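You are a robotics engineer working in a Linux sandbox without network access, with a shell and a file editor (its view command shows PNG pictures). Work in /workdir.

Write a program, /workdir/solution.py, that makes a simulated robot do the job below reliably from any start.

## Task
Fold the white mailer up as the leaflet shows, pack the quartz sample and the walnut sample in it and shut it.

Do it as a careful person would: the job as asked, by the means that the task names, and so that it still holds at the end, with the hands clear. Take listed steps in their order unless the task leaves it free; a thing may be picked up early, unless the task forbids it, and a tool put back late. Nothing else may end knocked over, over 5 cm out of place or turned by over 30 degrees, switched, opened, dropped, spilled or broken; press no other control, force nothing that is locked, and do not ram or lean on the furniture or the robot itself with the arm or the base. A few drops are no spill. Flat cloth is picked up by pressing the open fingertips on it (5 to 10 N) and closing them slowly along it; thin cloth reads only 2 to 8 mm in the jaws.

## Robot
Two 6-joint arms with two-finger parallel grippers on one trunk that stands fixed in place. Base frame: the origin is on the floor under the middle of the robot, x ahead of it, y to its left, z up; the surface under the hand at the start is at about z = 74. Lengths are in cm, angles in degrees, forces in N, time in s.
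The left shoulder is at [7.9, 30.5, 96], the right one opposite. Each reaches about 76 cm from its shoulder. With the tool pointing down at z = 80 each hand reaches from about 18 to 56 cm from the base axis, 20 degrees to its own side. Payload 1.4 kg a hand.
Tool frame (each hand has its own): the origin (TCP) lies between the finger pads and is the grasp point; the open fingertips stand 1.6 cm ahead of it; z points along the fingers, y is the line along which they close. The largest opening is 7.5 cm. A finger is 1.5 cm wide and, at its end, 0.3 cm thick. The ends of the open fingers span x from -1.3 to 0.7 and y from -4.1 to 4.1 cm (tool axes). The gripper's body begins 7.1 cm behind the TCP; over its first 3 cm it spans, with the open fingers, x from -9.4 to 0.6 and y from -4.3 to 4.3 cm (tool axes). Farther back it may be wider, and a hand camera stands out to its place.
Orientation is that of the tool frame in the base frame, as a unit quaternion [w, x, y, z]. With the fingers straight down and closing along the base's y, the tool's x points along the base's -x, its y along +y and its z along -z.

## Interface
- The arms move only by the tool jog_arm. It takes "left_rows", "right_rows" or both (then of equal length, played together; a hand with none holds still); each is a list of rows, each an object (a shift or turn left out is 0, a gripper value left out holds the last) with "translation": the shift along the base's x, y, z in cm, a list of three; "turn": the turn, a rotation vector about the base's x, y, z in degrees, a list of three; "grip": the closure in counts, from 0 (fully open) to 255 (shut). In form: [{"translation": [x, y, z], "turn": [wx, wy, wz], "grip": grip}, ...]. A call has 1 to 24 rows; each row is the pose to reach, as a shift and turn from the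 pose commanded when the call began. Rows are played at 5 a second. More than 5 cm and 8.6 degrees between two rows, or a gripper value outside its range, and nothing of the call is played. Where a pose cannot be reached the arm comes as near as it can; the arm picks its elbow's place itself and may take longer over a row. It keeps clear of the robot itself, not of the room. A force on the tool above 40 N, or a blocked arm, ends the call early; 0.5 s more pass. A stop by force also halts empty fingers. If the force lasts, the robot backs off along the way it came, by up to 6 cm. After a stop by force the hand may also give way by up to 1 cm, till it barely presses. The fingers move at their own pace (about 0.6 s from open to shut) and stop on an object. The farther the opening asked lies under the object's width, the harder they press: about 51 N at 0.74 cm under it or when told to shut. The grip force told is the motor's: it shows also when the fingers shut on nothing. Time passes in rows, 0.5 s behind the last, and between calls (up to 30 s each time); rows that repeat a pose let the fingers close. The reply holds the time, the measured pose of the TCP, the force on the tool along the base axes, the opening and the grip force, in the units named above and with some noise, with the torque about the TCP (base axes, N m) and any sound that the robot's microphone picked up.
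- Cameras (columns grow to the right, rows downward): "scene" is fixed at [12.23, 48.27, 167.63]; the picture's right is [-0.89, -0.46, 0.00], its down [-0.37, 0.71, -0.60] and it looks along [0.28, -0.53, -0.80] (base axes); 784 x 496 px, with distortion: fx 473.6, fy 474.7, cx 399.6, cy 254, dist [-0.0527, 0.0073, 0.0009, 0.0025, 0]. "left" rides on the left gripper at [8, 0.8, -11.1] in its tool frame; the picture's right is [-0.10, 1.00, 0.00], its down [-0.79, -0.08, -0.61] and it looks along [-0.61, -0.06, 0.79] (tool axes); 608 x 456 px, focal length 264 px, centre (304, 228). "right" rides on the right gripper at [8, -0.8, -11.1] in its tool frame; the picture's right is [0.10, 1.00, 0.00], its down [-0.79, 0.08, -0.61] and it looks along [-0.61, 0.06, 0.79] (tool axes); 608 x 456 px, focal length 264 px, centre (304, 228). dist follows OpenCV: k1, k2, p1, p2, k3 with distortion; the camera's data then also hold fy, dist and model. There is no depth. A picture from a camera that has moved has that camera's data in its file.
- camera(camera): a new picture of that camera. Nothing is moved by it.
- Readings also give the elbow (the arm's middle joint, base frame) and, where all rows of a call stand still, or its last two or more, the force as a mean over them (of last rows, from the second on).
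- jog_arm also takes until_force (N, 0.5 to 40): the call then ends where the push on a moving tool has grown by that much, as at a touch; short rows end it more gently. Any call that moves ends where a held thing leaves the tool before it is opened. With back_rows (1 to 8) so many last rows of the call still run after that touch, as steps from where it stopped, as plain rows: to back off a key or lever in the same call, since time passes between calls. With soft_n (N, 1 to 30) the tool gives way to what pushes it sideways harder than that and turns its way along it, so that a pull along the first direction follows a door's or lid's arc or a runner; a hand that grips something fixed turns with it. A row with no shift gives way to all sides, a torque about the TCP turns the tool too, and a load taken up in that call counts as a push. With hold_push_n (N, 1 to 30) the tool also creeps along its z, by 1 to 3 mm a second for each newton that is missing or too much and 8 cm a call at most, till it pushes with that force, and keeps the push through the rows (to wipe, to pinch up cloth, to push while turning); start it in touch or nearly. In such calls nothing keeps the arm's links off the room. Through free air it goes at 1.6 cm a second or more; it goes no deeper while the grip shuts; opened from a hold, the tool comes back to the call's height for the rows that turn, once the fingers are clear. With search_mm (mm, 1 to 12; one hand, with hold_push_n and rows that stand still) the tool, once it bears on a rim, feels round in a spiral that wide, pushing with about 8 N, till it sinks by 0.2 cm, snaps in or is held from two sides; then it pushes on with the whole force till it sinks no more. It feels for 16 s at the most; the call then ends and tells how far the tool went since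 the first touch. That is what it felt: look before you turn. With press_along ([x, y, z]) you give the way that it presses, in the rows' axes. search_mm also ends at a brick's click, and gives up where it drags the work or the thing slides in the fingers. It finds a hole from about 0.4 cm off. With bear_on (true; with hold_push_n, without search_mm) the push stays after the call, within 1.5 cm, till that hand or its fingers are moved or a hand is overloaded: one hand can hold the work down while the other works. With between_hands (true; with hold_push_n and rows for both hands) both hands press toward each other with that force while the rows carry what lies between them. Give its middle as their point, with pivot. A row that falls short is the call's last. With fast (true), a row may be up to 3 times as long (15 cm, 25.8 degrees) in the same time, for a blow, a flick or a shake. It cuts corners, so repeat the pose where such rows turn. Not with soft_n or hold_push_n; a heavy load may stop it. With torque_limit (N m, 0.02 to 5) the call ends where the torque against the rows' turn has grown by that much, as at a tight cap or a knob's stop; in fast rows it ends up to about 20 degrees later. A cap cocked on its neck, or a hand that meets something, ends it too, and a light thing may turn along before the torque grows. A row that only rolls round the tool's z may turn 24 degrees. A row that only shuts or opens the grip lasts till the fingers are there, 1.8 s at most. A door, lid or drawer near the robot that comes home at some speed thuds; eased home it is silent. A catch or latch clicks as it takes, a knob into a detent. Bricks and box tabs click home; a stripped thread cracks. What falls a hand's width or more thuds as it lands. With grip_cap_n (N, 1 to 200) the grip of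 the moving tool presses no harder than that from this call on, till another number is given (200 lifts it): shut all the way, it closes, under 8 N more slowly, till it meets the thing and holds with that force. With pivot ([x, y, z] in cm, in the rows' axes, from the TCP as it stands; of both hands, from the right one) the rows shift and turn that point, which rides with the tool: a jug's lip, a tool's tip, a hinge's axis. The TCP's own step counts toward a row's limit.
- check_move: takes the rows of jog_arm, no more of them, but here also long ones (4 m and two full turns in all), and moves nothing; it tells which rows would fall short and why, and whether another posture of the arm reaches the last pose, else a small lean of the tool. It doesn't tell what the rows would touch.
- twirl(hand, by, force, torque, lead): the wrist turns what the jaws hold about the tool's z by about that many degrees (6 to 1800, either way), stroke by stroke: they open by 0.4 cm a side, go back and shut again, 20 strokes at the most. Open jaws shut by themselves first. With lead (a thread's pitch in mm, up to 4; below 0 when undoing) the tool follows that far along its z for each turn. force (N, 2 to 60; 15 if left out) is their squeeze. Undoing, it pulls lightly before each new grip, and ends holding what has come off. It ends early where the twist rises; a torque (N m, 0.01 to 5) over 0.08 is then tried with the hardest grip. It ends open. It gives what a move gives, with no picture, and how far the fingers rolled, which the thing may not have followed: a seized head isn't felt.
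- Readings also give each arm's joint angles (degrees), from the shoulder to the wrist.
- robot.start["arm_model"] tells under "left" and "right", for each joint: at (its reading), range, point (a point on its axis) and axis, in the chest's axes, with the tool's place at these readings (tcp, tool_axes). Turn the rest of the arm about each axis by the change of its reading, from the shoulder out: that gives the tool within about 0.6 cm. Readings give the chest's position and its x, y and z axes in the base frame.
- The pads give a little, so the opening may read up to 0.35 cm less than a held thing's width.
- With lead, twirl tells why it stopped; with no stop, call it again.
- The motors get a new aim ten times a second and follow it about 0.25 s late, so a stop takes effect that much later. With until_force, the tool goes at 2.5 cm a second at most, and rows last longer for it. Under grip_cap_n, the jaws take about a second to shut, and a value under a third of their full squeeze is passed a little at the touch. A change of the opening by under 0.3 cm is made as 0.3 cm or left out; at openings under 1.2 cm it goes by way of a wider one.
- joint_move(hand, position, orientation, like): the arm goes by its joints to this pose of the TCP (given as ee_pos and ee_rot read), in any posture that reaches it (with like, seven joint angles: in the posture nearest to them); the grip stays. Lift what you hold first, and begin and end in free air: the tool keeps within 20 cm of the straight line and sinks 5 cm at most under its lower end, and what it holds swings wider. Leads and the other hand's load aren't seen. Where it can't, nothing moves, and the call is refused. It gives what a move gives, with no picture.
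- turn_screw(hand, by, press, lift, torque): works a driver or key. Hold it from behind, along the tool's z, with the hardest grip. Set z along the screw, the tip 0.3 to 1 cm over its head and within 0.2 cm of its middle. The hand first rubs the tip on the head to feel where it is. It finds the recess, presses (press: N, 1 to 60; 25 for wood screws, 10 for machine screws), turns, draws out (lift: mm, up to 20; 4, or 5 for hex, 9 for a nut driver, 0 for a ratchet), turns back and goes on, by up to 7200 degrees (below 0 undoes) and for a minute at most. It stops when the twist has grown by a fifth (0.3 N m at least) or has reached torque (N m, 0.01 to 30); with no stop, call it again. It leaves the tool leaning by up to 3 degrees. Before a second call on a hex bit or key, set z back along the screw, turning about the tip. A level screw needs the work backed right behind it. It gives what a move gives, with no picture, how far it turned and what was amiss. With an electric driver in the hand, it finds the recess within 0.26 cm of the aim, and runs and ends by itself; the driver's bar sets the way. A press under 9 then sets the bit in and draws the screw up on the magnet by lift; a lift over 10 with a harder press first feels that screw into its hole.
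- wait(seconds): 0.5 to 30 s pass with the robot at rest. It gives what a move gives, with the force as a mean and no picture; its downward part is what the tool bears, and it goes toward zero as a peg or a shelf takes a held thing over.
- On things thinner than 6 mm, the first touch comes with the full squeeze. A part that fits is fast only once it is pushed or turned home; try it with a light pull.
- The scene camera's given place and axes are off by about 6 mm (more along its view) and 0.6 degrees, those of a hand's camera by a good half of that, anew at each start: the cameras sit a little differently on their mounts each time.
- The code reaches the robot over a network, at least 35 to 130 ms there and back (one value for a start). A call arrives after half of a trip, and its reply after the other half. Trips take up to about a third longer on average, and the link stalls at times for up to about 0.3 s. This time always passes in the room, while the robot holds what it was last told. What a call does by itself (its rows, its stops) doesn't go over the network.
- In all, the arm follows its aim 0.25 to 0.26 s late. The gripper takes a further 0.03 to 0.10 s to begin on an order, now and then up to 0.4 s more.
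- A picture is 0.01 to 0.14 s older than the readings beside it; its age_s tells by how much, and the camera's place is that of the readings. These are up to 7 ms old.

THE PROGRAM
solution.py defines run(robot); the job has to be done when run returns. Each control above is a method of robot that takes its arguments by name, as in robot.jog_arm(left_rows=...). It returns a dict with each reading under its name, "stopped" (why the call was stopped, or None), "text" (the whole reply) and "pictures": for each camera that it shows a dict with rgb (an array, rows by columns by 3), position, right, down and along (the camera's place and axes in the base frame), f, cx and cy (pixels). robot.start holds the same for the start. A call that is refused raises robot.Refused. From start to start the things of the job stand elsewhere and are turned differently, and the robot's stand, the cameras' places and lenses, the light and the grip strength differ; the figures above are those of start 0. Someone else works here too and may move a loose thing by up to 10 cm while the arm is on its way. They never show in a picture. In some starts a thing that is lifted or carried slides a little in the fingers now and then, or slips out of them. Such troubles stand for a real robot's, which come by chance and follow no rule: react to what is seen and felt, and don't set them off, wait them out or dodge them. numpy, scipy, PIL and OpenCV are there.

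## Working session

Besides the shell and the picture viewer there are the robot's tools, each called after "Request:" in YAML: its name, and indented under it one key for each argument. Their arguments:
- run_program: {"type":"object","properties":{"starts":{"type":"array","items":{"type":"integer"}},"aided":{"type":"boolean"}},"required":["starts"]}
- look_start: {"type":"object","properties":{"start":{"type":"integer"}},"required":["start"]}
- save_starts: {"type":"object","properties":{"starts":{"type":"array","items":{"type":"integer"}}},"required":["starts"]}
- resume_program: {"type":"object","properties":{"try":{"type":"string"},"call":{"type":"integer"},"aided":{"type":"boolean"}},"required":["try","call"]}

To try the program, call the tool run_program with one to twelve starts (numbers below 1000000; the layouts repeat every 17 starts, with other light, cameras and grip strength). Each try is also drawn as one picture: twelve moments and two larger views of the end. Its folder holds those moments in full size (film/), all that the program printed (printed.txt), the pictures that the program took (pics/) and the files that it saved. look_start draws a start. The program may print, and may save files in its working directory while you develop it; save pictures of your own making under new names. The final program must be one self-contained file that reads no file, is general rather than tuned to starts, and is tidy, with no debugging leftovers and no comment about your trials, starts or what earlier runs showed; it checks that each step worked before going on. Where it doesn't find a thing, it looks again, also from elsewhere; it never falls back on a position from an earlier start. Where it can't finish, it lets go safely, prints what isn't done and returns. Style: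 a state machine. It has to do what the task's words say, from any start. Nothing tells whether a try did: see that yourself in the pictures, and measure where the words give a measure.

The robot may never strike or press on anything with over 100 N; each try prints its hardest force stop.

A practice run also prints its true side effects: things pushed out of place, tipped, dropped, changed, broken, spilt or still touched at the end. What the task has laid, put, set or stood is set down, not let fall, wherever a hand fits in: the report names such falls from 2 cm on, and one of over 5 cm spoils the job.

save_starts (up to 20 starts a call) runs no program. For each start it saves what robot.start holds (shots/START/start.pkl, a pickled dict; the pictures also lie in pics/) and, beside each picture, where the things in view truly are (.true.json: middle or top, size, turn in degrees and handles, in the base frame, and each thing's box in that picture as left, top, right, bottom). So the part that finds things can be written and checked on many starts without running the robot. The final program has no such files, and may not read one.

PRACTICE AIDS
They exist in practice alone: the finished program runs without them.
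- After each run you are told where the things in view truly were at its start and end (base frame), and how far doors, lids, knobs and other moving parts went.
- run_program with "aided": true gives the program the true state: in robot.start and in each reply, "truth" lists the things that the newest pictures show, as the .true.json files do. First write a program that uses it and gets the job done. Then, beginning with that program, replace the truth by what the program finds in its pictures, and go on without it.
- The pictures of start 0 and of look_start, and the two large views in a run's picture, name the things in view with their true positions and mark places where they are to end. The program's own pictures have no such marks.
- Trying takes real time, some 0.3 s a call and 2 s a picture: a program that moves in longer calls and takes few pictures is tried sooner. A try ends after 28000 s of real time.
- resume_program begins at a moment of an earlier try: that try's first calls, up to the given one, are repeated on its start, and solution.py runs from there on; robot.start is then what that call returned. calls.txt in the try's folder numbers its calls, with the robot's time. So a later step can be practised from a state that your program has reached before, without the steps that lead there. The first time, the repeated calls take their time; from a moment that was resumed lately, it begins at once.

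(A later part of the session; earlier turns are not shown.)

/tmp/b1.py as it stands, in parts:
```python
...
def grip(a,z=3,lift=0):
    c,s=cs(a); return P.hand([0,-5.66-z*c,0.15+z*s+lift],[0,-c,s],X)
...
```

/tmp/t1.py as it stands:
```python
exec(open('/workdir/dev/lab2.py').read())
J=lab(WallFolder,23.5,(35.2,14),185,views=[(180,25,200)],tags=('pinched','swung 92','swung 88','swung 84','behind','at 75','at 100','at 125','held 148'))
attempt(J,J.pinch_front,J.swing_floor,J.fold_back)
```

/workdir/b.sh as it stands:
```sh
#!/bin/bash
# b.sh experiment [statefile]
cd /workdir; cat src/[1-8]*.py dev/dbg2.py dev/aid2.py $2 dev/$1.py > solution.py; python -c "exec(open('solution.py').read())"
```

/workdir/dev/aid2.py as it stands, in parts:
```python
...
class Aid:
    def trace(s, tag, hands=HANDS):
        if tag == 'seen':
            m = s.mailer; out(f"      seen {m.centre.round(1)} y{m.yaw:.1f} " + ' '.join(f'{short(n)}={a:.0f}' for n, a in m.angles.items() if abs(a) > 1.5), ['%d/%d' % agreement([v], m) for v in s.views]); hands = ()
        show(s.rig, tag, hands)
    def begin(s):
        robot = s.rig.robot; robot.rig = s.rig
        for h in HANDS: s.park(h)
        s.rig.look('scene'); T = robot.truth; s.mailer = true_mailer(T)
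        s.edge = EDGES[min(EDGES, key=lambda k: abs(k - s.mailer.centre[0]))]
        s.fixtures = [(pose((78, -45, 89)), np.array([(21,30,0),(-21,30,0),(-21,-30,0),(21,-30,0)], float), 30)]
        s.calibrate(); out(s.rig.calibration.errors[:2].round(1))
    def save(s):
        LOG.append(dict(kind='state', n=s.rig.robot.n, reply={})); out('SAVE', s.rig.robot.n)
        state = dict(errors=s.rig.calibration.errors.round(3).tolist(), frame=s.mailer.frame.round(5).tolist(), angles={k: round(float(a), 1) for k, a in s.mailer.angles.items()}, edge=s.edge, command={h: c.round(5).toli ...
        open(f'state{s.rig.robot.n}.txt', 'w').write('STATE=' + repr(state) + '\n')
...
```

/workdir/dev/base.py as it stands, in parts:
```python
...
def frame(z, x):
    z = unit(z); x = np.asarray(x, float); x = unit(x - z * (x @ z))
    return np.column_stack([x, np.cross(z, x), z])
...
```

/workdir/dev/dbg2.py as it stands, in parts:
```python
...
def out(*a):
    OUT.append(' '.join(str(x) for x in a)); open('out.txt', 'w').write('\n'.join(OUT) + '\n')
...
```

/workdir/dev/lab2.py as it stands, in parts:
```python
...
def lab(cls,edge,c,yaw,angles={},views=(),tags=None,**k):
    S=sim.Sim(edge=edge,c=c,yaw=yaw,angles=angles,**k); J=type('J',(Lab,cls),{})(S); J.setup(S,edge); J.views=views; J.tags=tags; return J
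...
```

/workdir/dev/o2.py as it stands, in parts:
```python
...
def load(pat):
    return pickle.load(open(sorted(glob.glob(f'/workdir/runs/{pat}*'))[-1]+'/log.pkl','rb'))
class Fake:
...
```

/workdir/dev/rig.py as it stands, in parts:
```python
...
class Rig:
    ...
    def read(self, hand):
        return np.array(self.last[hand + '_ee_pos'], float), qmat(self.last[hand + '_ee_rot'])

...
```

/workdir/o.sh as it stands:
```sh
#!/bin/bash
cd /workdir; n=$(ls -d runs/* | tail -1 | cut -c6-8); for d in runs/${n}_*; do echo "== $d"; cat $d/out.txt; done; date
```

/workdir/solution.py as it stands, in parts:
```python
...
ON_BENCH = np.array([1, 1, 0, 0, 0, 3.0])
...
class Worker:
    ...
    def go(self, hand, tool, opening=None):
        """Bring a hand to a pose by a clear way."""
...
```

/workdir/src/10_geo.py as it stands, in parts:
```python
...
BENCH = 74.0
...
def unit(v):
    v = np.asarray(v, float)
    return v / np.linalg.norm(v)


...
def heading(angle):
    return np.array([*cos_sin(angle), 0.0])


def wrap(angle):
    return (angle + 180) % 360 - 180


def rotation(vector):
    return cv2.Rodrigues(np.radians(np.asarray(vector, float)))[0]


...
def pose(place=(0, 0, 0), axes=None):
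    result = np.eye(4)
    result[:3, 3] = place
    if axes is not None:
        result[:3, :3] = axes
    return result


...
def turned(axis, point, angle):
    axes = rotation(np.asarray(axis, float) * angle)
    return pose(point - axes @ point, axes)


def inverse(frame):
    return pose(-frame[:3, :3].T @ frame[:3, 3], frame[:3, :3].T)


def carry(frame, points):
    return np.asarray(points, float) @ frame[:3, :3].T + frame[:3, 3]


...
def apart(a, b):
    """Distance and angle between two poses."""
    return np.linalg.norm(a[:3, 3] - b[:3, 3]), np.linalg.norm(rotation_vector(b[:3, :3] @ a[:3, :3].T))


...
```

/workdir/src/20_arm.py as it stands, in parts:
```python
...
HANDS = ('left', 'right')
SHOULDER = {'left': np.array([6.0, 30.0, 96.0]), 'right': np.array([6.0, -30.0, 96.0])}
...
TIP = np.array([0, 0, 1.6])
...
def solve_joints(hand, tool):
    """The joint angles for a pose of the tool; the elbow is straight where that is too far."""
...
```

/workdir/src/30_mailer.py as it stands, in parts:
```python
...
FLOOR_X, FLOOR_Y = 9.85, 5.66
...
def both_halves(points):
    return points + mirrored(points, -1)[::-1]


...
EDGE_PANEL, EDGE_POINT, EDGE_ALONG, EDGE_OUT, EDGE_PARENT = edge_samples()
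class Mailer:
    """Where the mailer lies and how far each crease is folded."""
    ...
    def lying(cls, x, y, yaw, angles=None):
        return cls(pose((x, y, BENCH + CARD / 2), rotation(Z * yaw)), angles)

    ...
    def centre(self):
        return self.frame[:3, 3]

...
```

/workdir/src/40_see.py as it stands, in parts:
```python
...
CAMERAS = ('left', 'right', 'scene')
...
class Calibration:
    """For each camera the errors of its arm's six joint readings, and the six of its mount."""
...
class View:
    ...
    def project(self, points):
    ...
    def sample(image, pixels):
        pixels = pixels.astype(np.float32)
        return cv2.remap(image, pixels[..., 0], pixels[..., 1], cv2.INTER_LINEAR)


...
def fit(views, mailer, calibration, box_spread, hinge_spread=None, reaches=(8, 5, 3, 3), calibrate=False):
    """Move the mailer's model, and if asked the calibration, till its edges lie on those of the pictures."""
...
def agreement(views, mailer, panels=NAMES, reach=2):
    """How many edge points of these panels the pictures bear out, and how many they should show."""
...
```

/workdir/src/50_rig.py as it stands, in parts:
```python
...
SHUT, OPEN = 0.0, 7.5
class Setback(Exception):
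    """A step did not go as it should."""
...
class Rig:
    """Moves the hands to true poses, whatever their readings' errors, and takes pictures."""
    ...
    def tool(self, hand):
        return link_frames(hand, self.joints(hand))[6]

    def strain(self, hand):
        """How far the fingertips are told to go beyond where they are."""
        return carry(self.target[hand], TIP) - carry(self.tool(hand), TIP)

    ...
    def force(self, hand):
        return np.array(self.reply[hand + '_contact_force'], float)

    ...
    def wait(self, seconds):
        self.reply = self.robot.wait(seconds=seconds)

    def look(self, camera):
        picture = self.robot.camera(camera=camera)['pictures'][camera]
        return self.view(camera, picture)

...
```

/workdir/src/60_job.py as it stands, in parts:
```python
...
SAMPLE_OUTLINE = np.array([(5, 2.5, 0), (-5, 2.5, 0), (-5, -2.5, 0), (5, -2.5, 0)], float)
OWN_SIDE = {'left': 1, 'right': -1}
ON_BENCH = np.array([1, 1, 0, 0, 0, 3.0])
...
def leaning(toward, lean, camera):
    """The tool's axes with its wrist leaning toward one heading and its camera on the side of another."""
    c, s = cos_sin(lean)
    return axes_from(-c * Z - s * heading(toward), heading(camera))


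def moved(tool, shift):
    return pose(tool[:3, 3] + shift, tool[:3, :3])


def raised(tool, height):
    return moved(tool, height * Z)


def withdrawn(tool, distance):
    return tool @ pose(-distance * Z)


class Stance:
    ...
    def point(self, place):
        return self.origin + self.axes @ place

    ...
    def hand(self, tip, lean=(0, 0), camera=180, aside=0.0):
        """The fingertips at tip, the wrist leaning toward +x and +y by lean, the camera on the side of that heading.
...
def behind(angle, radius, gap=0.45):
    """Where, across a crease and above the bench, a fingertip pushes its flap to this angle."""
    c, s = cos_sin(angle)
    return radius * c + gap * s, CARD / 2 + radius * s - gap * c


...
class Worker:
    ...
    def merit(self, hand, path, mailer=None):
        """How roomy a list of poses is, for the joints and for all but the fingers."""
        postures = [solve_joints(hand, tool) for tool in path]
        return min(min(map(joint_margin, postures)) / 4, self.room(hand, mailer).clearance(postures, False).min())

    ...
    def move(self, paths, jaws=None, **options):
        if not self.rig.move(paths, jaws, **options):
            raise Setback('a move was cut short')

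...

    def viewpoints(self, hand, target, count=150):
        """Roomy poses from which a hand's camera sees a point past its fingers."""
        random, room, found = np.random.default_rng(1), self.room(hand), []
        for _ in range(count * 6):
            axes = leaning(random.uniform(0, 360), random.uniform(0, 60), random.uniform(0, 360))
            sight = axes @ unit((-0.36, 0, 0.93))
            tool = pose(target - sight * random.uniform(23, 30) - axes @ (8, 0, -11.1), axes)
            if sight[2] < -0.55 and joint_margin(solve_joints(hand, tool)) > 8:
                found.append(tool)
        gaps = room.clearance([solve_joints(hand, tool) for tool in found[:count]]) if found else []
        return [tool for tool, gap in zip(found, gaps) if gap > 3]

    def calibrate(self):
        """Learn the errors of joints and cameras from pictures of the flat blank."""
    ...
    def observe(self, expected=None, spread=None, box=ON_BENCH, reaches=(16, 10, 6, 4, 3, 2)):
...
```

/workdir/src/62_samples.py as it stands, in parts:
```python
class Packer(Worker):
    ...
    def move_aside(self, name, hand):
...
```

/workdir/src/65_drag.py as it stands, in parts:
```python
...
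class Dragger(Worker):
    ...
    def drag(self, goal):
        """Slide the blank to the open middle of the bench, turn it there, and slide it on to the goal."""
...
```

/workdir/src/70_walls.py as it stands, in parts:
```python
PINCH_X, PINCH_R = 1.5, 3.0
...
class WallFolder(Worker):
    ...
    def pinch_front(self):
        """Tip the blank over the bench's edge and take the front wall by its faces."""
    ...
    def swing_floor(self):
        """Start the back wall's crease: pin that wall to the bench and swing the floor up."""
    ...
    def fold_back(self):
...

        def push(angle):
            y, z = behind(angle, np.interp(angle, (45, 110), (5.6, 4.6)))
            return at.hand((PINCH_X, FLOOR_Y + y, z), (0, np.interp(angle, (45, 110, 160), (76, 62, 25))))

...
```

View /workdir/pics/s.png

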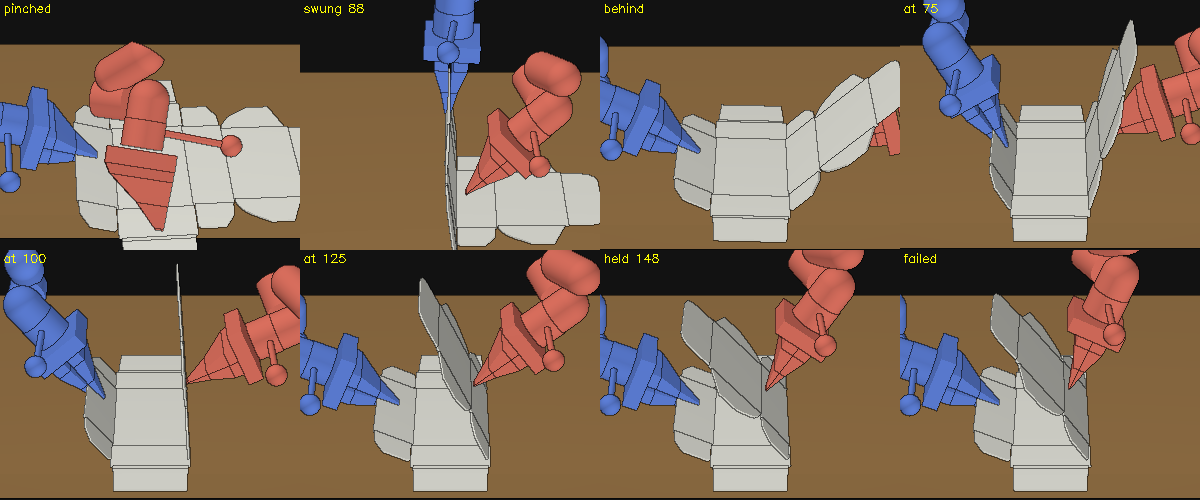

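```bash
cd /workdir && python - <<'E'
p='/workdir/src/70_walls.py'; s=open(p).read()
old=s[s.index("        def push(angle):"):]
new='''        def push(angle, depth=0.0):
            y, z = behind(angle, 5.2, 0.35 - np.interp(angle, (50, 145), (0, 0.7)) - depth)
            return at.hand((PINCH_X, FLOOR_Y + y, z), (0, np.interp(angle, (45, 110, 150), (76, 68, 40))))

        def anchor(angle):
            return grip(place, np.interp(angle, (45, 60, 90, 125), (30, 60, 60, 23)))

        def sweep(start, end):
            angles = np.linspace(start, end, int(abs(end - start) / 6) + 2)
            self.move({pusher: [push(a) for a in angles], pincher: [anchor(a) for a in angles]})
        rest = self.mailer.angles['back']
        self.go(pusher, withdrawn(push(rest - 4), 2), SHUT)
        self.trace('behind')
        last, angle, depth = rest - 4, 145, 0.0
        for k in range(3):
            for a in (75, 100, 125):
                if a > last and k == 0:
                    sweep(last, a)
                    last = a
                    self.trace(f'at {a}')
            self.move({pusher: [push(a) for a in np.linspace(last, angle, int((angle - last) / 6) + 2)] + [push(angle, depth)]})
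            self.rig.wait(7)
            self.trace(f'held {k}')
            last = 75
            self.move({pusher: [push(a) for a in np.linspace(angle, last, 10)]})
            self.observe({'back': 86, 'front': 23}, box=HELD)
            rest = self.mailer.angles['back']
            if rest > 86.5:
                break
            depth += (88.5 - rest) * 0.17
'''
s=s.replace(old,new)
open(p,'w').write(s)
E
sed -i "s/'held 148'/'held 0','held 1'/" /tmp/t1.py; python /tmp/t1.py | tail -9
cat > dev/c4.py <<'E'
class Exp(WallFolder, Dragger, Packer): pass
def main(robot):
    J = type('J', (Aid, Exp), {})(robot); J.begin(); J.see_samples()
    for n, h in (('quartz', 'left'), ('walnut', 'right')):
        if abs(J.samples[n][1, 3]) < 44: J.move_aside(n, h)
    J.drag(Mailer.lying(J.edge + 11.7, np.interp(J.edge, (21, 22, 32), (18, 14, 11)), 185)); J.save()
    J.pinch_front(); J.swing_floor(); J.save(); J.fold_back(); J.save()
E
python - <<'E'
p='/workdir/dev/aid2.py'; s=open(p).read()
s=s.replace("    def save(s):",'''    def see_samples(s):
        T = s.rig.robot.truth
        for n in ('quartz', 'walnut'): t = T[n + ' sample']; s.samples[n] = pose(t['centre'], rotation(Z * t['yaw']))
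    def save(s):''')
s=s.replace("        s.calibrate(); out(","        s.see_samples(); s.calibrate(); out(")
open(p,'w').write(s)
E
./b.sh c4
```

```text
seen: c[41.5 10.9 74.3] y180 t1 front=24 back=43 | l.f+0/front=31 l.f-0/front=31 r.f+0/back=18
behind: c[41.5 10.9 74.3] y180 t1 front=24 back=43 | l.f+0/front=26 l.f-0/front=27
at 75: c[41.5 10.8 74.2] y180 t0 front=59 back=73 | l.f+0/front=30 l.f-0/front=28 r.f-0/back=5
at 100: c[41.5 11.1 74.2] y180 t0 front=50 back=95 | l.f+0/front=32 l.f-0/front=27 r.f-0/back=8
at 125: c[41.5 11.1 74.2] y180 t0 front=23 back=120 | l.f+0/front=26 l.f-0/front=27 r.f-0/back=11 r.f+0/back=11
held 0: c[41.5 11.2 74.2] y180 t0 front=23 back=132 lid=3 | l.f+0/front=28 l.f-0/front=26 r.f-0/back=24 r.f+0/back=12 l.f+1/front=8
seen: c[41.5 10.9 74.2] y180 t0 front=23 back=78 | l.f+0/front=29 l.f+1/front=8 l.f-0/front=28 r.f-0/back=23 r.f+0/back=9
SETBACK a move was cut short force [] ['fold_back:90', 'move:96']
failed: c[41.5 11.2 74.2] y180 t0 front=23 back=129 lid=3 | l.f+0/front=33 l.f+1/front=10 l.f-0/front=129 r.f-0/back=29 r.f+0/back=16 l.f-1/front=98
```

Request:
run_program:
  starts: [16]
  aided: true

```text
start 16: the program ran to its end; ended at 249 s after 161 calls; force stops 0; side effects: none; picture: runs/027_start16/film.png
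truly, at the start (base frame, cm): white mailer middle [49.9, -3.8, 74.1], turned 6.0 degrees; quartz sample middle [33.2, 24.8, 74.9], turned -59.0 degrees; white mailer inside top [49.9, -3.4, 74.3], turned 6.0 degrees; walnut sample middle [42.0, -31.1, 74.9], turned 116.0 degrees; white mailer tuck flap middle [47.1, 21.8, 74.1], turned to -0.0 degrees (shut 90.0, open 0.0); white mailer left lid wing middle [37.0, 12.4, 74.1], turned to 0.0 degrees (shut 90.0, open 0.0); white mailer lid middle [48.0, 13.6, 74.1], turned to -0.0 degrees (shut 90.0, open 0.0)
truly, at the end (base frame, cm): white mailer middle [44.8, 9.9, 74.2], turned 137.0 degrees; quartz sample middle [32.7, 50.0, 74.9], turned 0.0 degrees; white mailer inside top [44.5, 9.6, 74.3], turned 137.0 degrees; walnut sample middle [33.3, -49.4, 74.9], turned 180.0 degrees; white mailer lid middle [33.0, -2.9, 74.2], turned to 0.0 degrees (shut 90.0, open 0.0); white mailer right outer wall middle [35.2, 18.7, 74.2], turned to -0.0 degrees (shut 90.0, open 0.0); white mailer right wall top middle [32.6, 21.1, 74.2], turned to 0.1 degrees (shut 90.0, open 0.0); white mailer back wall middle [38.8, 3.4, 74.2], turned to -0.0 degrees (shut 90.0, open 0.0); white mailer right inner wall middle [30.1, 23.4, 74.2], turned to -0.0 degrees (shut 90.0, open 0.0); white mailer right back ear middle [30.1, 11.7, 74.2], turned to 0.1 degrees (shut 90.0, open 0.0); white mailer right front ear middle [41.8, 24.4, 74.2], turned to 0.0 degrees (shut 90.0, open 0.0); white mailer left lid wing middle [41.1, -10.4, 74.2], turned to 0.1 degrees (shut 90.0, open 0.0); white mailer tuck flap middle [27.4, -9.0, 74.2], turned to 0.0 degrees (shut 90.0, open 0.0); white mailer left back ear middle [47.7, -4.6, 74.2], turned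 to 0.1 degrees (shut 90.0, open 0.0); white mailer right lid wing middle [24.8, 4.5, 74.2], turned to 0.1 degrees (shut 90.0, open 0.0); white mailer front wall middle [50.7, 16.4, 74.2], turned to 0.0 degrees (shut 90.0, open 0.0)
truly, parts that move: white mailer tuck flap turns from 90 (shut) to 0 (open) degrees: -0 at the start, -0 to -0 on the way, 0 at the end; white mailer left lid wing turns from 90 (shut) to 0 (open) degrees: 0 at the start, 0 to 0.1 on the way, 0.1 at the end; white mailer lid turns from 90 (shut) to 0 (open) degrees: -0 at the start, -0 to -0 on the way, 0 at the end; white mailer left front ear turns from 90 (shut) to 0 (open) degrees: -0 at the start, -0 to -0 on the way, 0 at the end; white mailer left inner wall turns from 90 (shut) to 0 (open) degrees: 0 at the start, 0 to 0 on the way, -0 at the end; white mailer left wall top turns from 90 (shut) to 0 (open) degrees: 0 at the start, 0 to 0 on the way, 0 at the end; white mailer front wall turns from 90 (shut) to 0 (open) degrees: 0 at the start, 0 to 0 on the way, 0 at the end; white mailer left outer wall turns from 90 (shut) to 0 (open) degrees: -0 at the start, -0 to -0 on the way, 0 at the end
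```

```bash
cd /workdir && ./o.sh
```

```text
== runs/027_start16
[[0.7 0.1 0.3 0.1 -2.1 4.1 -0 0.1 -0.3 -0.1 0 0.1]
 [0.4 0.2 0.5 0.1 -1.6 -1.3 0 -0.1 -0.5 0.1 0 -0]]
[38 t=91] taken: [49.9, -3.8, 74.1] y6.0 t0  | l s[0.2 0.1 -0] F[2 -0 4] o4.95
[39 t=95] left: [49.9, -3.8, 74.1] y6.0 t0  | l s[-0.1 -0.1 -0.2] F[-0 -1 -1] o4.95
[44 t=103] taken: [49.9, -3.8, 74.1] y6.0 t0  | r s[-0 0 -0.1] F[-2 -0 2] o4.88
[45 t=106] left: [49.9, -3.8, 74.1] y6.0 t0  | r s[0.1 0 -0.3] F[1 1 6] o4.88
      seen [38.7 2 74.2] y9.2  ['153/158', '168/171', '108/131']
[59 t=131] seen: [38.9, 2.1, 74.2] y9.0 t0 
      seen [43.6 7.4 74.2] y68.5  ['21/185', '14/130', '19/135']
[70 t=146] seen: [38.7, 2.2, 74.2] y32.0 t0 
      seen [42 10.2 74.2] y114.5  ['26/168', '13/174', '17/136']
[81 t=161] seen: [42.0, 1.6, 74.2] y76.0 t0 
      seen [38 11.7 74.2] y162.8  ['22/166', '14/133', '23/140']
[92 t=176] seen: [44.5, 4.3, 74.1] y115.0 t0 
      seen [34.8 13.3 74.2] y178.1  ['31/157', '21/151', '22/138']
[103 t=190] seen: [44.4, 9.3, 74.2] y134.0 t0 
      seen [35.2 13.2 74.2] y177.8  ['32/157', '23/162', '25/142']
[114 t=202] seen: [44.5, 9.4, 74.2] y135.0 t0 
      seen [35.2 13.2 74.2] y179.1  ['32/157', '19/161', '21/139']
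[125 t=214] seen: [44.6, 9.7, 74.2] y136.0 t0 
      seen [35.4 13.4 74.2] y179.2  ['32/157', '24/163', '20/137']
[136 t=225] seen: [44.7, 9.8, 74.2] y137.0 t0 
      seen [35.3 13.4 74.2] y180.0  ['32/156', '23/160', '19/136']
[147 t=237] seen: [44.8, 9.9, 74.2] y137.0 t0 
      seen [35.4 13.3 74.2] y-179.9  ['34/154', '26/161', '18/134']
[158 t=248] seen: [44.8, 9.9, 74.2] y137.0 t0 
FAIL Setback('the blank will not slide into place') ['drag:921']
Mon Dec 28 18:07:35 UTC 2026
```

```bash
cd /workdir && cat > /tmp/d1.py <<'E'
exec(open('/workdir/dev/o2.py').read())
L=load('027_start16'); g=Rig(Fake(L[0]['reply'])); g.calibration=Calibration(np.array([[0.7,0.1,0.3,0.1,-2.1,4.1]+[0]*6,[0.4,0.2,0.5,0.1,-1.6,-1.3]+[0]*6,[0]*12],float))
for e in L[1:]:
    r=e['reply']
    if e['kind']=='jog_arm' and (50<=e['n']<=55 or 61<=e['n']<=66 or 72<=e['n']<=77):
        g.reply=r; m=[t for t in r['truth'] if t['name']=='white mailer'][0]; M=Mailer.lying(*m['centre'][:2],m['yaw'])
        print(e['n'],r['time_s'],m['centre'][:2],m['yaw'],*[f"| {carry(g.tool(h),TIP).round(1)} on {carry(inverse(M.frame),carry(g.tool(h),TIP))[:2].round(1)} F{g.force(h).round()}" for h in HANDS])
E
python /tmp/d1.py
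```

```text
50 120.4 [49.9, -3.8] 6.0 | [49.2 10.3 76.8] on [0.8 14.1] F[-2 1 0] | [49.2 -7.8 76.7] on [-1.1 -3.9] F[-4 -2 0]
51 122.0 [49.9, -3.8] 6.0 | [49.2 10.2 74.2] on [0.7 14] F[1 0 8] | [49.1 -7.9 74.1] on [-1.2 -4] F[1 0 5]
52 125.7 [40.8, 1.4] 9.0 | [37.8 16.1 74.2] on [-0.7 15] F[3 -2 7] | [37.9 -0.8 74.2] on [-3.2 -1.7] F[5 -2 10]
53 127.1 [39.1, 2.1] 9.0 | [35.8 17.1 74.3] on [-0.9 15.4] F[3 -2 6] | [35.8 -0.1 74.3] on [-3.6 -1.7] F[5 0 8]
54 128.0 [39.0, 2.1] 9.0 | [35.7 17.1 74.2] on [-0.9 15.4] F[3 -3 7] | [35.7 -0.2 74.3] on [-3.7 -1.8] F[4 3 7]
55 129.8 [38.9, 2.1] 9.0 | [35.5 17 76.6] on [-1 15.2] F[0 0 -2] | [35.8 -0.3 76.5] on [-3.5 -1.9] F[-0 0 -2]
61 135.4 [38.9, 2.1] 9.0 | [42.9 14.3 76.8] on [5.8 11.5] F[-2 1 0] | [32.7 -0.2 76.8] on [-6.4 -1.3] F[-1 -0 1]
62 136.9 [38.9, 2.1] 9.0 | [43 14.3 74.2] on [6 11.4] F[-2 1 10] | [32.8 -0.3 74.2] on [-6.4 -1.4] F[1 1 10]
63 140.1 [39.2, 1.9] 25.0 | [36.1 14 74.2] on [2.4 12.3] F[6 3 11] | [41.7 -1 74.2] on [1 -3.7] F[-5 -3 4]
64 141.9 [38.7, 2.1] 32.0 | [33.2 13.8 74.3] on [1.5 12.9] F[7 0 8] | [43.1 -0.1 74.1] on [2.6 -4.2] F[-5 -2 5]
65 142.8 [38.7, 2.2] 32.0 | [32.6 14 74.3] on [1 13.2] F[5 -2 6] | [43.4 -0 74.2] on [2.8 -4.4] F[-3 -0 4]
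66 144.6 [38.7, 2.2] 32.0 | [32.5 14.2 76.8] on [1.1 13.4] F[-0 -0 -1] | [43.2 0 76.6] on [2.7 -4.3] F[2 2 -1]
72 150.8 [38.7, 2.2] 32.0 | [43.9 16.6 76.7] on [12 9.4] F[-2 0 1] | [33.7 1.8 76.7] on [-4.4 2.3] F[4 2 -1]
73 152.3 [38.7, 2.2] 32.0 | [44.1 16.6 74.2] on [12.2 9.3] F[1 -0 8] | [33.8 1.9 74.2] on [-4.3 2.3] F[-0 -1 9]
74 155.3 [42.0, 0.6] 63.0 | [36.1 13.9 74.2] on [9.2 11.3] F[7 4 12] | [41.4 -1.3 74.1] on [-2 -0.3] F[-5 -4 8]
75 157.0 [42.1, 1.5] 75.0 | [32.4 13.1 74.2] on [8.7 12.4] F[5 0 7] | [43.6 -0.3 74.2] on [-1.4 -1.9] F[-6 -2 5]
76 158.0 [42.0, 1.6] 75.0 | [32.3 13.5 74.2] on [9 12.4] F[4 -1 6] | [43.6 -0.3 74.2] on [-1.4 -2] F[3 2 5]
77 159.8 [42.0, 1.6] 76.0 | [32.3 13.8 76.6] on [9.5 12.4] F[-0 -0 -2] | [43.5 -0.2 76.6] on [-1.4 -1.8] F[2 1 -2]
```

```bash
cd /workdir
cat > src/42_find.py <<'E'
# ------------------------------------------------------------------ searching the bench

CELL = 0.5
GRID = np.stack([*np.meshgrid(np.arange(5, 90, CELL), np.arange(-72, 72, CELL), indexing='ij')], -1)


def from_above(view, image, height=BENCH):
    """An image of a view as a map of the bench, and where that map is valid."""
    points = np.dstack([GRID, np.full(GRID.shape[:2], height)])
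    pixels, depth = view.project(points)
    steep = view.frame[2, 3] - height > 0.3 * np.linalg.norm(points - view.frame[:3, 3], axis=2)
    return view.sample(image, pixels), (view.sample(view.clear, pixels) > 0.99) & (depth > 3) & steep


def find_blank(views):
    """The flat blank whose outline lies best on the steps from white to dark."""
    slopes, counts = np.zeros((2, *GRID.shape[:2]), np.float32), np.zeros(GRID.shape[:2], np.float32)
    for view in views:
        blue, valid = from_above(view, view.blue)
        slope = np.array(np.gradient(cv2.GaussianBlur(np.log(blue + 10), (0, 0), 1.0)))
        valid = cv2.erode(valid.astype(np.uint8), np.ones((5, 5), np.uint8))
        slopes += valid * slope / np.maximum(np.hypot(*slope), 0.04)
        counts += valid
    slopes = [cv2.GaussianBlur(slope / np.maximum(counts, 1), (0, 0), 1.0) for slope in slopes]
    cut, half, best = EDGE_PARENT < 0, int(31 / CELL), (-np.inf,)
    for yaw in range(0, 360, 3):
        axes = rotation(Z * yaw)[:2]
        cells = tuple((EDGE_POINT[cut] @ axes.T / CELL + half).round().astype(int).T)
        score = 0
        for slope, outward in zip(slopes, axes @ EDGE_OUT[cut].T):
            kernel = np.zeros((2 * half + 1, 2 * half + 1), np.float32)
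            np.add.at(kernel, cells, -outward)
            score = score + cv2.filter2D(slope, -1, kernel, borderType=cv2.BORDER_CONSTANT)
        best = max(best, (score.max(), *GRID[np.unravel_index(score.argmax(), score.shape)], yaw))
    return Mailer.lying(*best[1:])


E
cat > /tmp/f1.py <<'E'
exec(open('/workdir/dev/o2.py').read())
import json
for k in range(17):
    S=pickle.load(open(f'shots/{k}/start.pkl','rb')); g=Rig(Fake(S)); V=[g.view(c,S['pictures'][c]) for c in CAMERAS]
    T={}
    for f in glob.glob(f'shots/{k}/pics/*.true.json'):
        d=json.load(open(f)); d=d if isinstance(d,list) else d.get('things',d)
        for t in d: T[t['name']]=t
    m=T['white mailer']; o=f'{k}'
    for vs in (V[2:],V[:1],V[1:2]):
        t=time.time(); b=find_blank(vs); b,_=fit(vs,b,g.calibration,2*ON_BENCH if 'ON_BENCH' in dir() else np.array([2,2,0,0,0,6.]),None,(12,8,5,3,2))
        o+=f' | {(b.centre[:2]-m["centre"][:2]).round(1)} {wrap(b.yaw-m["yaw"]):.0f} %d/%d'%agreement(vs,b)
    print(o,f'{time.time()-t:.1f}s')
E
python /tmp/f1.py
```

```text
0 | [-0.6 -1.2] -1 221/240 | [3.4 -0.9] -1 78/113 | [-0.1 0.3] 1 190/207 0.6s
1 | [-0.6 0.4] -0 215/230 | [0 1.2] 1 188/193 | [0 0.8] -0 195/219 0.5s
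2 | [0.2 0.2] 1 118/134 | [2.6 -0.1] 1 93/176 | [0.5 -0.4] -1 181/218 0.6s
3 | [0.1 0.3] -0 166/185 | [-1.8 -0.9] 1 65/73 | [-3.7 0.1] 4 104/109 0.6s
4 | [-1 -0.1] 1 210/219 | [0.4 -0.7] 1 99/114 | [0.9 1] -1 140/203 0.5s
5 | [0.3 1.4] -0 180/188 | [-2.3 0.2] -1 63/126 | [2.7 -1.3] -2 59/128 0.6s
6 | [-0.4 -1] -0 179/193 | [1.9 0.7] -1 63/125 | [0.1 -0.2] -2 200/216 0.6s
7 | [0.1 0.2] -0 130/164 | [0.2 -0.3] -4 170/189 | [1.1 -0.6] -5 181/189 0.5s
8 | [-0.2 1] -1 133/152 | [-0.8 -0.8] -6 55/125 | [-4.1 2.2] 6 86/137 0.6s
9 | [-0.1 -0.1] -0 144/155 | [-3.9 52.1] -19 54/193 | [1.1 0.2] -2 98/118 0.6s
10 | [-0 0.4] -1 151/182 | [6 -0.4] 6 87/114 | [-0.7 -0.9] 2 101/150 0.6s
11 | [1.4 0.1] -1 160/179 | [-1.3 1.8] 1 119/209 | [-0.9 0.7] 2 197/198 0.5s
12 | [1.7 1.1] -1 214/226 | [0.2 -1.2] 1 87/110 | [0.9 0.2] 1 201/206 0.5s
13 | [-0.5 -1.5] -1 233/234 | [-3.8 -0.2] -3 94/104 | [-0.2 1.1] 2 166/189 0.6s
14 | [0.3 0.4] 0 231/240 | [0.2 0.3] 1 188/189 | [1.1 1.3] 3 82/200 0.5s
15 | [26.7 -42] -18 68/240 | [4.5 -3.2] 7 58/102 | [0.8 -0.2] -1 147/165 0.6s
16 | [-0.3 0.3] 1 218/240 | [-0.4 3] 115 32/139 | [1.4 -0.5] -1 142/155 0.5s
```

```bash
cd /workdir && cat > src/65_drag.py <<'E'
BLANK_MIDDLE = np.array([0, 5.0, 0])
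PRESS_SPOTS = np.array([(x, y, 0.0) for x, y in both_halves(
    [(4, -9.3), (12, -8.6), (13.2, -3), (13.2, 3), (19.5, -2), (19.5, 2), (12, 8.6), (11.2, 17.8), (4, 19), (3.5, 25.5)])])
CREEP = 1.15


class Dragger(Worker):
    """Slides the flat blank about under two fingertips."""

    def see_blank(self):
        views = [self.rig.look(camera) for camera in CAMERAS]
        self.mailer, _ = fit(views, find_blank(views), self.rig.calibration, ON_BENCH, None, (16, 10, 6, 4, 3, 2))
        self.views = views
        self.trace('seen')

    def drag(self, goal):
        """Slide the blank to the open middle of the bench, turn it there, and slide it on to the goal."""
        clearing = np.array([max(38, self.edge + 13), 7, goal.centre[2]])
        for _ in range(10):
            middle, turn = carry(self.mailer.frame, BLANK_MIDDLE), wrap(goal.yaw - self.mailer.yaw)
            shift = carry(goal.frame, BLANK_MIDDLE) - middle
            if abs(goal.centre[0] - self.mailer.centre[0]) < 1 and abs(shift[1]) < 2 and abs(turn) < 5:
                return
            if abs(turn) > 25:
                shift = clearing - middle
                turn = turn if np.linalg.norm(shift) < 8 else 0
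            self.stroke(middle, CREEP * shift * min(1.0, 16 / np.linalg.norm(shift)), np.clip(CREEP * turn, -60, 60))
            self.see_blank()
        raise Setback('the blank will not slide into place')

    def stroke_paths(self, hand, middle, shift, turn):
        """The way of one hand's fingertips, on a flap well out to its side."""
        ideal = middle + 16 * OWN_SIDE[hand] * heading(90 - turn / 2)
        plans = []
        for spot in sorted(carry(self.mailer.frame, PRESS_SPOTS), key=lambda p: np.linalg.norm(p - ideal))[:5]:
            tips = [carry(turned(Z, middle, share * turn), spot) + share * shift for share in np.linspace(0, 1, 6)]
            for lean in (12, 25, 40):
                path = []
                for tip in tips:
                    toward = math.degrees(math.atan2(*(SHOULDER[hand] - tip)[1::-1]))
                    axes = leaning(toward - 25 * OWN_SIDE[hand], lean, toward)
                    path.append(pose((*tip[:2], BENCH - 0.2) - axes @ TIP, axes))
                inside = min(tip[0] for tip in tips) - self.edge - 1
                plans.append((min(2.0, inside, self.merit(hand, path)), path))
        return max(plans, key=lambda plan: plan[0])[1]

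    def stroke(self, middle, shift, turn):
        rig, paths = self.rig, {}
        for hand in HANDS:
            paths[hand] = self.stroke_paths(hand, middle, shift, turn)
            self.go(hand, raised(paths[hand][0], 3), SHUT)
        self.move({hand: [raised(path[0], 1.2), path[0], path[0]] for hand, path in paths.items()}, step=1)
        self.move({hand: path[1:] for hand, path in paths.items()}, step=1.5)
        self.move({hand: [moved(path[-1], rig.strain(hand) * (1, 1, 0))] for hand, path in paths.items()}, step=0.6)
        ends = {hand: moved(rig.target[hand], -rig.strain(hand) * (1, 1, 0)) for hand in HANDS}
        self.move({hand: [raised(end, 0.3), raised(end, 1), raised(end, 3)] for hand, end in ends.items()}, step=1.2)
        for hand in HANDS:
            self.overlook(hand, middle + shift)


E
python - <<'E'
p='/workdir/src/60_job.py'; s=open(p).read()
s=s.replace('''    def viewpoints(self''','''    def overlook(self, hand, point):
        """Hold a hand above its side of the bench, its camera toward a point."""
        side = OWN_SIDE[hand]
        tools = []
        for bearing, lean, far in itertools.product((110, 90, 130, 70), (25, 40, 10), (30, 26)):
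            axes = leaning(side * bearing, lean, side * bearing + 180)
            tools.append(pose(point - far * axes @ SIGHT - axes @ EYE, axes))
        self.go(hand, max(tools, key=lambda tool: min(3.0, self.merit(hand, [tool]))))

    def viewpoints(self''')
s=s.replace("sight = axes @ unit((-0.36, 0, 0.93))","sight = axes @ SIGHT").replace("axes @ (8, 0, -11.1)","axes @ EYE")
s=s.replace("OWN_SIDE = {","EYE, SIGHT = np.array([8, 0, -11.1]), unit((-0.36, 0, 0.93))\nOWN_SIDE = {")
open(p,'w').write(s)
E
cat > /tmp/t2.py <<'E'
exec(open('/workdir/dev/lab2.py').read())
J=lab(Dragger,23.5,(40,5),0)
for b in (110,90):
  for cam in (180,0):
    for lean in (10,25,40):
      axes=leaning(b,lean,b+cam); t=pose(np.array([40,7,74])-30*axes@SIGHT-axes@EYE,axes); print(b,cam,lean,t[:3,3],axes@SIGHT,solve_joints('left',t),round(J.merit('left',[t]),1))
E
python /tmp/t2.py
```

```text
110 180 10 [40.   7.1 91.1] [-0.1  0.2 -1. ] [ -27.    18.    88.3   66.3   -6.8 -137.4] -4.9
110 180 25 [38.4 11.3 90.5] [ 0.  -0.1 -1. ] [ -16.2    7.3  109.5   47.8  -19.9 -128.9] -2.7
110 180 40 [37.  15.2 88.7] [ 0.1 -0.3 -0.9] [  -3.5    6.4  124.8   30.3  -36.1 -119.6] -0.4
110 0 10 [38.  12.4 90.1] [ 0.2 -0.5 -0.9] [-30.3  22.6  80.6  69.   -6.4  39.3] 6.3
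110 0 25 [36.7 16.1 88.1] [ 0.2 -0.7 -0.7] [-20.5   9.4 103.7  50.  -18.7  46.7] 6.5
110 0 40 [35.5 19.2 85.1] [ 0.3 -0.8 -0.5] [ -8.3   4.7 121.1  32.5 -34.5  54.9] 6.5
90 180 10 [40.   7.1 91.1] [ 0.   0.2 -1. ] [ -24.6   23.2   81.    71.6   -9.1 -115. ] 0.8
90 180 25 [40.  11.6 90.5] [ 0.  -0.1 -1. ] [ -12.3   19.6   93.4   61.4  -24.4 -103.5] 3.6
90 180 40 [40.  15.7 88.7] [ 0.  -0.3 -0.9] [ -0.4  24.6  99.2  55.9 -40.  -90.5] 6.3
90 0 10 [40.  12.7 90.1] [-0.  -0.5 -0.9] [-28.9  25.9  75.9  73.4  -8.7  60.7] 6.3
90 0 25 [40.  16.7 88.1] [-0.  -0.7 -0.7] [-16.9  19.5  90.3  62.5 -23.9  71.5] 6.4
90 0 40 [40.  20.  85.1] [-0.  -0.9 -0.5] [ -4.6  21.5  98.1  56.5 -39.8  84. ] 6.4
```

```bash
cd /workdir && python - <<'E'
p='/workdir/src/60_job.py'; s=open(p).read()
s=s.replace("itertools.product((110, 90, 130, 70), (25, 40, 10), (30, 26))","itertools.product((90, 110, 70, 130), (15, 25, 5), (34, 30))")
s=s.replace("leaning(side * bearing, lean, side * bearing + 180)","leaning(side * bearing, lean, side * bearing)")
open(p,'w').write(s)
E
./b.sh c4
```

```text
(no output)
```

Request:
run_program:
  starts: [16]
  aided: true

```text
start 16: the program ran to its end; ended at 324 s after 159 calls; force stops 0; side effects: none; picture: runs/028_start16/film.png
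truly, at the start (base frame, cm): white mailer middle [49.9, -3.8, 74.1], turned 6.0 degrees; quartz sample middle [33.2, 24.8, 74.9], turned -59.0 degrees; white mailer inside top [49.9, -3.4, 74.3], turned 6.0 degrees; walnut sample middle [42.0, -31.1, 74.9], turned 116.0 degrees; white mailer tuck flap middle [47.1, 21.8, 74.1], turned to -0.0 degrees (shut 90.0, open 0.0); white mailer left lid wing middle [37.0, 12.4, 74.1], turned to 0.0 degrees (shut 90.0, open 0.0); white mailer lid middle [48.0, 13.6, 74.1], turned to -0.0 degrees (shut 90.0, open 0.0)
truly, at the end (base frame, cm): white mailer middle [39.8, 9.7, 78.0], turned 168.0 degrees; quartz sample middle [32.6, 50.1, 74.9], turned 0.0 degrees; white mailer inside top [39.7, 9.3, 77.9], turned 168.0 degrees; white mailer back wall middle [38.2, 2.5, 74.2], turned to 42.2 degrees (shut 90.0, open 0.0); white mailer front wall middle [41.1, 15.9, 84.0], turned to 1.3 degrees (shut 90.0, open 0.0); white mailer lid middle [36.4, -5.9, 74.2], turned to 0.4 degrees (shut 90.0, open 0.0); white mailer left back ear middle [50.0, 0.1, 74.2], turned to 0.1 degrees (shut 90.0, open 0.0); white mailer left outer wall middle [52.5, 6.9, 78.1], turned to 1.0 degrees (shut 90.0, open 0.0); white mailer left lid wing middle [47.2, -8.3, 74.2], turned to 0.1 degrees (shut 90.0, open 0.0); white mailer left front ear middle [52.8, 13.3, 83.9], turned to 0.1 degrees (shut 90.0, open 0.0); white mailer right front ear middle [29.4, 18.4, 83.9], turned to 0.1 degrees (shut 90.0, open 0.0); white mailer right back ear middle [26.5, 5.2, 74.2], turned to 0.1 degrees (shut 90.0, open 0.0); white mailer left wall top middle [55.9, 6.1, 78.1], turned to 0.1 degrees (shut 90.0, open 0.0); white mailer right lid wing middle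 [25.6, -3.7, 74.2], turned to 0.6 degrees (shut 90.0, open 0.0); white mailer right outer wall middle [27.1, 12.4, 78.0], turned to 0.6 degrees (shut 90.0, open 0.0); white mailer tuck flap middle [34.7, -14.0, 74.2], turned to 0.4 degrees (shut 90.0, open 0.0)
truly, parts that move: white mailer tuck flap turns from 90 (shut) to 0 (open) degrees: -0 at the start, -0 to 0.4 on the way, 0.4 at the end; white mailer left lid wing turns from 90 (shut) to 0 (open) degrees: 0 at the start, 0 to 0.1 on the way, 0.1 at the end; white mailer lid turns from 90 (shut) to 0 (open) degrees: -0 at the start, -0 to 0.9 on the way, 0.4 at the end; white mailer left front ear turns from 90 (shut) to 0 (open) degrees: -0 at the start, -0 to 0.1 on the way, 0.1 at the end; white mailer left inner wall turns from 90 (shut) to 0 (open) degrees: 0 at the start, 0 to 0 on the way, -0 at the end; white mailer left wall top turns from 90 (shut) to 0 (open) degrees: 0 at the start, 0 to 0.1 on the way, 0.1 at the end; white mailer front wall turns from 90 (shut) to 0 (open) degrees: 0 at the start, 0 to 5.6 on the way, 1.3 at the end; white mailer left outer wall turns from 90 (shut) to 0 (open) degrees: -0 at the start, -0.4 to 1.3 on the way, 1 at the end
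```

```bash
cd /workdir && ./o.sh
```

```text
== runs/028_start16
[[0.7 0.1 0.2 0.2 -2.1 4.1 0 0.1 -0.3 -0.1 0.1 0.1]
 [0.4 0.2 0.4 0.2 -1.6 -1.3 0 -0.1 -0.5 0.1 0 -0]]
[38 t=91] taken: [49.9, -3.8, 74.1] y6.0 t0  | l s[0.1 0 -0.1] F[2 -2 3] o4.95
[39 t=95] left: [49.9, -3.8, 74.1] y6.0 t0  | l s[-0 -0.1 -0.1] F[1 1 1] o4.95
[44 t=103] taken: [49.9, -3.8, 74.1] y6.0 t0  | r s[-0.1 0 -0] F[-2 1 1] o4.88
[45 t=106] left: [49.9, -3.8, 74.1] y6.0 t0  | r s[0.1 -0.1 -0.3] F[-1 2 6] o4.88
      seen [40 1.8 74.2] y8.2  ['180/184', '187/188', '114/135']
[58 t=130] seen: [40.2, 1.8, 74.1] y8.0 t0 
      seen [39.9 4.9 74.2] y50.9  ['157/157', '184/185', '86/118']
[69 t=152] seen: [40.1, 5.0, 74.2] y51.0 t0 
      seen [42 6.8 74.2] y95.3  ['174/174', '185/186', '90/127']
[80 t=174] seen: [42.2, 6.8, 74.2] y95.0 t0 
      seen [41.1 11.3 74.2] y139.8  ['169/169', '178/179', '105/124']
[91 t=197] seen: [41.3, 11.4, 74.2] y140.0 t0 
      seen [38.5 12.2 74.2] y173.2  ['185/185', '181/189', '91/103']
[102 t=218] seen: [38.8, 12.3, 74.2] y173.0 t0 
      seen [36.9 13.1 74.2] y178.4  ['183/183', '178/185', '80/101']
[113 t=237] seen: [37.1, 13.2, 74.2] y179.0 t0 
      seen [35.9 13.5 74.2] y-178.4  ['184/184', '180/189', '80/103']
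[124 t=256] seen: [36.1, 13.7, 74.2] y-178.0 t0 
SAVE 124
[127 t=266] tipped: [34.8, 13.7, 79.3] y-178.0 t23 o+=-8 | l s[-0 -0.1 0.1] F[-0 -2 1] o3.99 | r s[0.2 0.1 -0.3] F[-2 -2 3] o0.0
[129 t=270] pinched: [34.8, 12.4, 79.4] y177.0 t23 o+=-7 | l s[0.2 -0.1 0.2] F[0 1 -2] o0.0 | r s[0.2 0 -0.3] F[-2 -1 4] o0.0
      seen [35.4 11.9 75.5] y176.6 front=17 ['8/12', '47/67', '128/151']
[134 t=273] seen: [35.9, 11.7, 76.1] y177.0 t5 o+=-2
      seen [40.9 11.8 74.4] y174.3 front=29 ['12/41', '19/77', '49/153']
[138 t=275] seen: [39.6, 10.4, 76.0] y169.0 t5 o+=-2
[141 t=283] pinned: [39.6, 10.5, 75.0] y169.0 t9 front=3 back=8 | l s[0.1 -0.1 0.2] F[-1 0 1] o0.0 | r s[0.1 -0.3 -1] F[-0 -5 9] o0.0
[143 t=294] swung 92: [38.9, 5.5, 79.8] y168.0 t89 front=6 back=89 | l s[0.6 -0.6 -0.2] F[-3 3 1] o0.0 | r s[0 -0.4 -1] F[0 -6 9] o0.0
      seen [40.7 10.4 74.3] y168.3 front=26 back=55 ['8/61', '15/37', '50/237']
[149 t=301] seen: [39.7, 9.4, 78.2] y168.0 t46 back=45
SAVE 149
[150 t=306] behind: [39.7, 9.4, 78.2] y168.0 t46 back=45 | l s[0.2 0.1 0] F[-1 -0 1] o0.0 | r s[-0.1 -0.1 -0] F[-1 0 2] o0.0
[151 t=308] at 75: [39.7, 9.4, 78.2] y168.0 t46 back=45 | l s[0.2 -0 0] F[2 0 -1] o0.0 | r s[0 0.1 0.1] F[-0 0 -3] o0.0
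[152 t=310] at 100: [39.7, 9.4, 78.2] y168.0 t46 back=45 | l s[-0 -0.1 -0] F[-2 -0 -0] o0.0 | r s[-0 0 0] F[-1 -1 0] o0.0
[153 t=312] at 125: [39.7, 9.4, 78.2] y168.0 t46 back=45 | l s[0 -0.1 0] F[-1 0 -0] o0.0 | r s[0 -0 0.1] F[2 0 -3] o0.0
[155 t=321] held 0: [39.9, 10.2, 77.3] y168.0 t34 back=42 | l s[0.1 -0 0.1] F[-0 0 0] o0.0 | r s[-0.1 -0.2 -0.2] F[-1 0 -0] o0.0
      seen [40.7 11.2 74.3] y170.1 front=23 back=87 ['7/50', '6/42', '38/209']
[159 t=324] seen: [39.8, 9.7, 78.0] y168.0 t43 back=42
SAVE 159
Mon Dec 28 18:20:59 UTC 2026
```

```bash
cd /workdir
ls runs/028_start16/*.txt; sed -n 1,45p src/70_walls.py; tail -12 src/60_job.py
```

```text
runs/028_start16/calls.txt
runs/028_start16/out.txt
runs/028_start16/printed.txt
runs/028_start16/state124.txt
runs/028_start16/state149.txt
runs/028_start16/state159.txt
PINCH_X, PINCH_R = 1.5, 3.0
TILT = 16
LOW = 26


class WallFolder(Worker):
    """Raises the back and front walls while a side flap points at the robot."""

    def crosswise(self):
        """The stance with x away from the robot, the hand on the lid's side and the one on the front's."""
        lid_left = abs(wrap(self.mailer.yaw)) < 90
        return (Stance(self.mailer, 1), 'left', 'right') if lid_left else (Stance(self.mailer, -1), 'right', 'left')

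    def pinch_front(self):
        """Tip the blank over the bench's edge and take the front wall by its faces."""
        at, presser, pincher = self.crosswise()
        pivot = at.local((self.edge, self.mailer.centre[1], BENCH))[0]
        spot = max(pivot - 3.5, -15.5)
        height = (PINCH_X - pivot) * math.tan(math.radians(TILT))

        def jaws(radius):
            tool = at.hand((PINCH_X, -FLOOR_Y - radius, height - 0.8 + (radius - PINCH_R) * 0.15), (0, -72))
            return turned(np.cross(at.axes[:, 0], Z), carry(tool, TIP), TILT) @ tool
        self.go(pincher, jaws(9.5), 4.0)
        depth = (pivot - spot) * math.tan(math.radians(TILT + 4))
        presses = [[at.hand((spot, y, z), (lean, tilt), camera) for z in (1.8, -depth)]
                   for lean in (15, 25, 35, 45) for y in (0, 3) for tilt in (0, 12) for camera in (90, -90)]
        above, down = max(presses, key=lambda path: min(2.5, self.merit(presser, path)))
        self.go(presser, above, SHUT)
        self.move({presser: [down]}, step=0.7, rest=2)
        self.trace('tipped')
        self.move({pincher: [jaws(PINCH_R)]}, step=1)
        self.move({}, {pincher: SHUT}, rest=3)
        self.trace('pinched')
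        self.move({presser: [above, withdrawn(above, 6)]}, step=1.5)
        c, s = cos_sin(LOW)
        self.move({pincher: [at.hand((PINCH_X, -FLOOR_Y - PINCH_R * c, 0.4 + PINCH_R * s), (0, LOW - 90))]}, step=1, turn=4)
        self.observe({'front': LOW}, box=HELD)

    def swing_floor(self):
        """Start the back wall's crease: pin that wall to the bench and swing the floor up."""
        _, pinner, pincher = self.crosswise()
        place = Mailer.lying(max(41.5, self.edge + 11), 11 * OWN_SIDE[pincher], 90 + 90 * OWN_SIDE[pincher])
        self.move({pincher: [self.grip_on(pincher)(place, LOW)]}, step=1.5, turn=4, rest=1)
        self.mailer = place
        self.mailer = mailer
        rig.recalibrate(calibration)

    def observe(self, expected=None, spread=None, box=ON_BENCH, reaches=(16, 10, 6, 4, 3, 2)):
        guess = self.mailer.folded(expected or {})
        views = [self.rig.look(camera) for camera in CAMERAS]
        spread = {**dict.fromkeys(HINGES, 1.0), **dict.fromkeys(expected or {}, 8.0), **(spread or {})}
        self.mailer, _ = fit(views, guess, self.rig.calibration, box, spread, reaches)
        self.views = views
        self.trace('seen')
```

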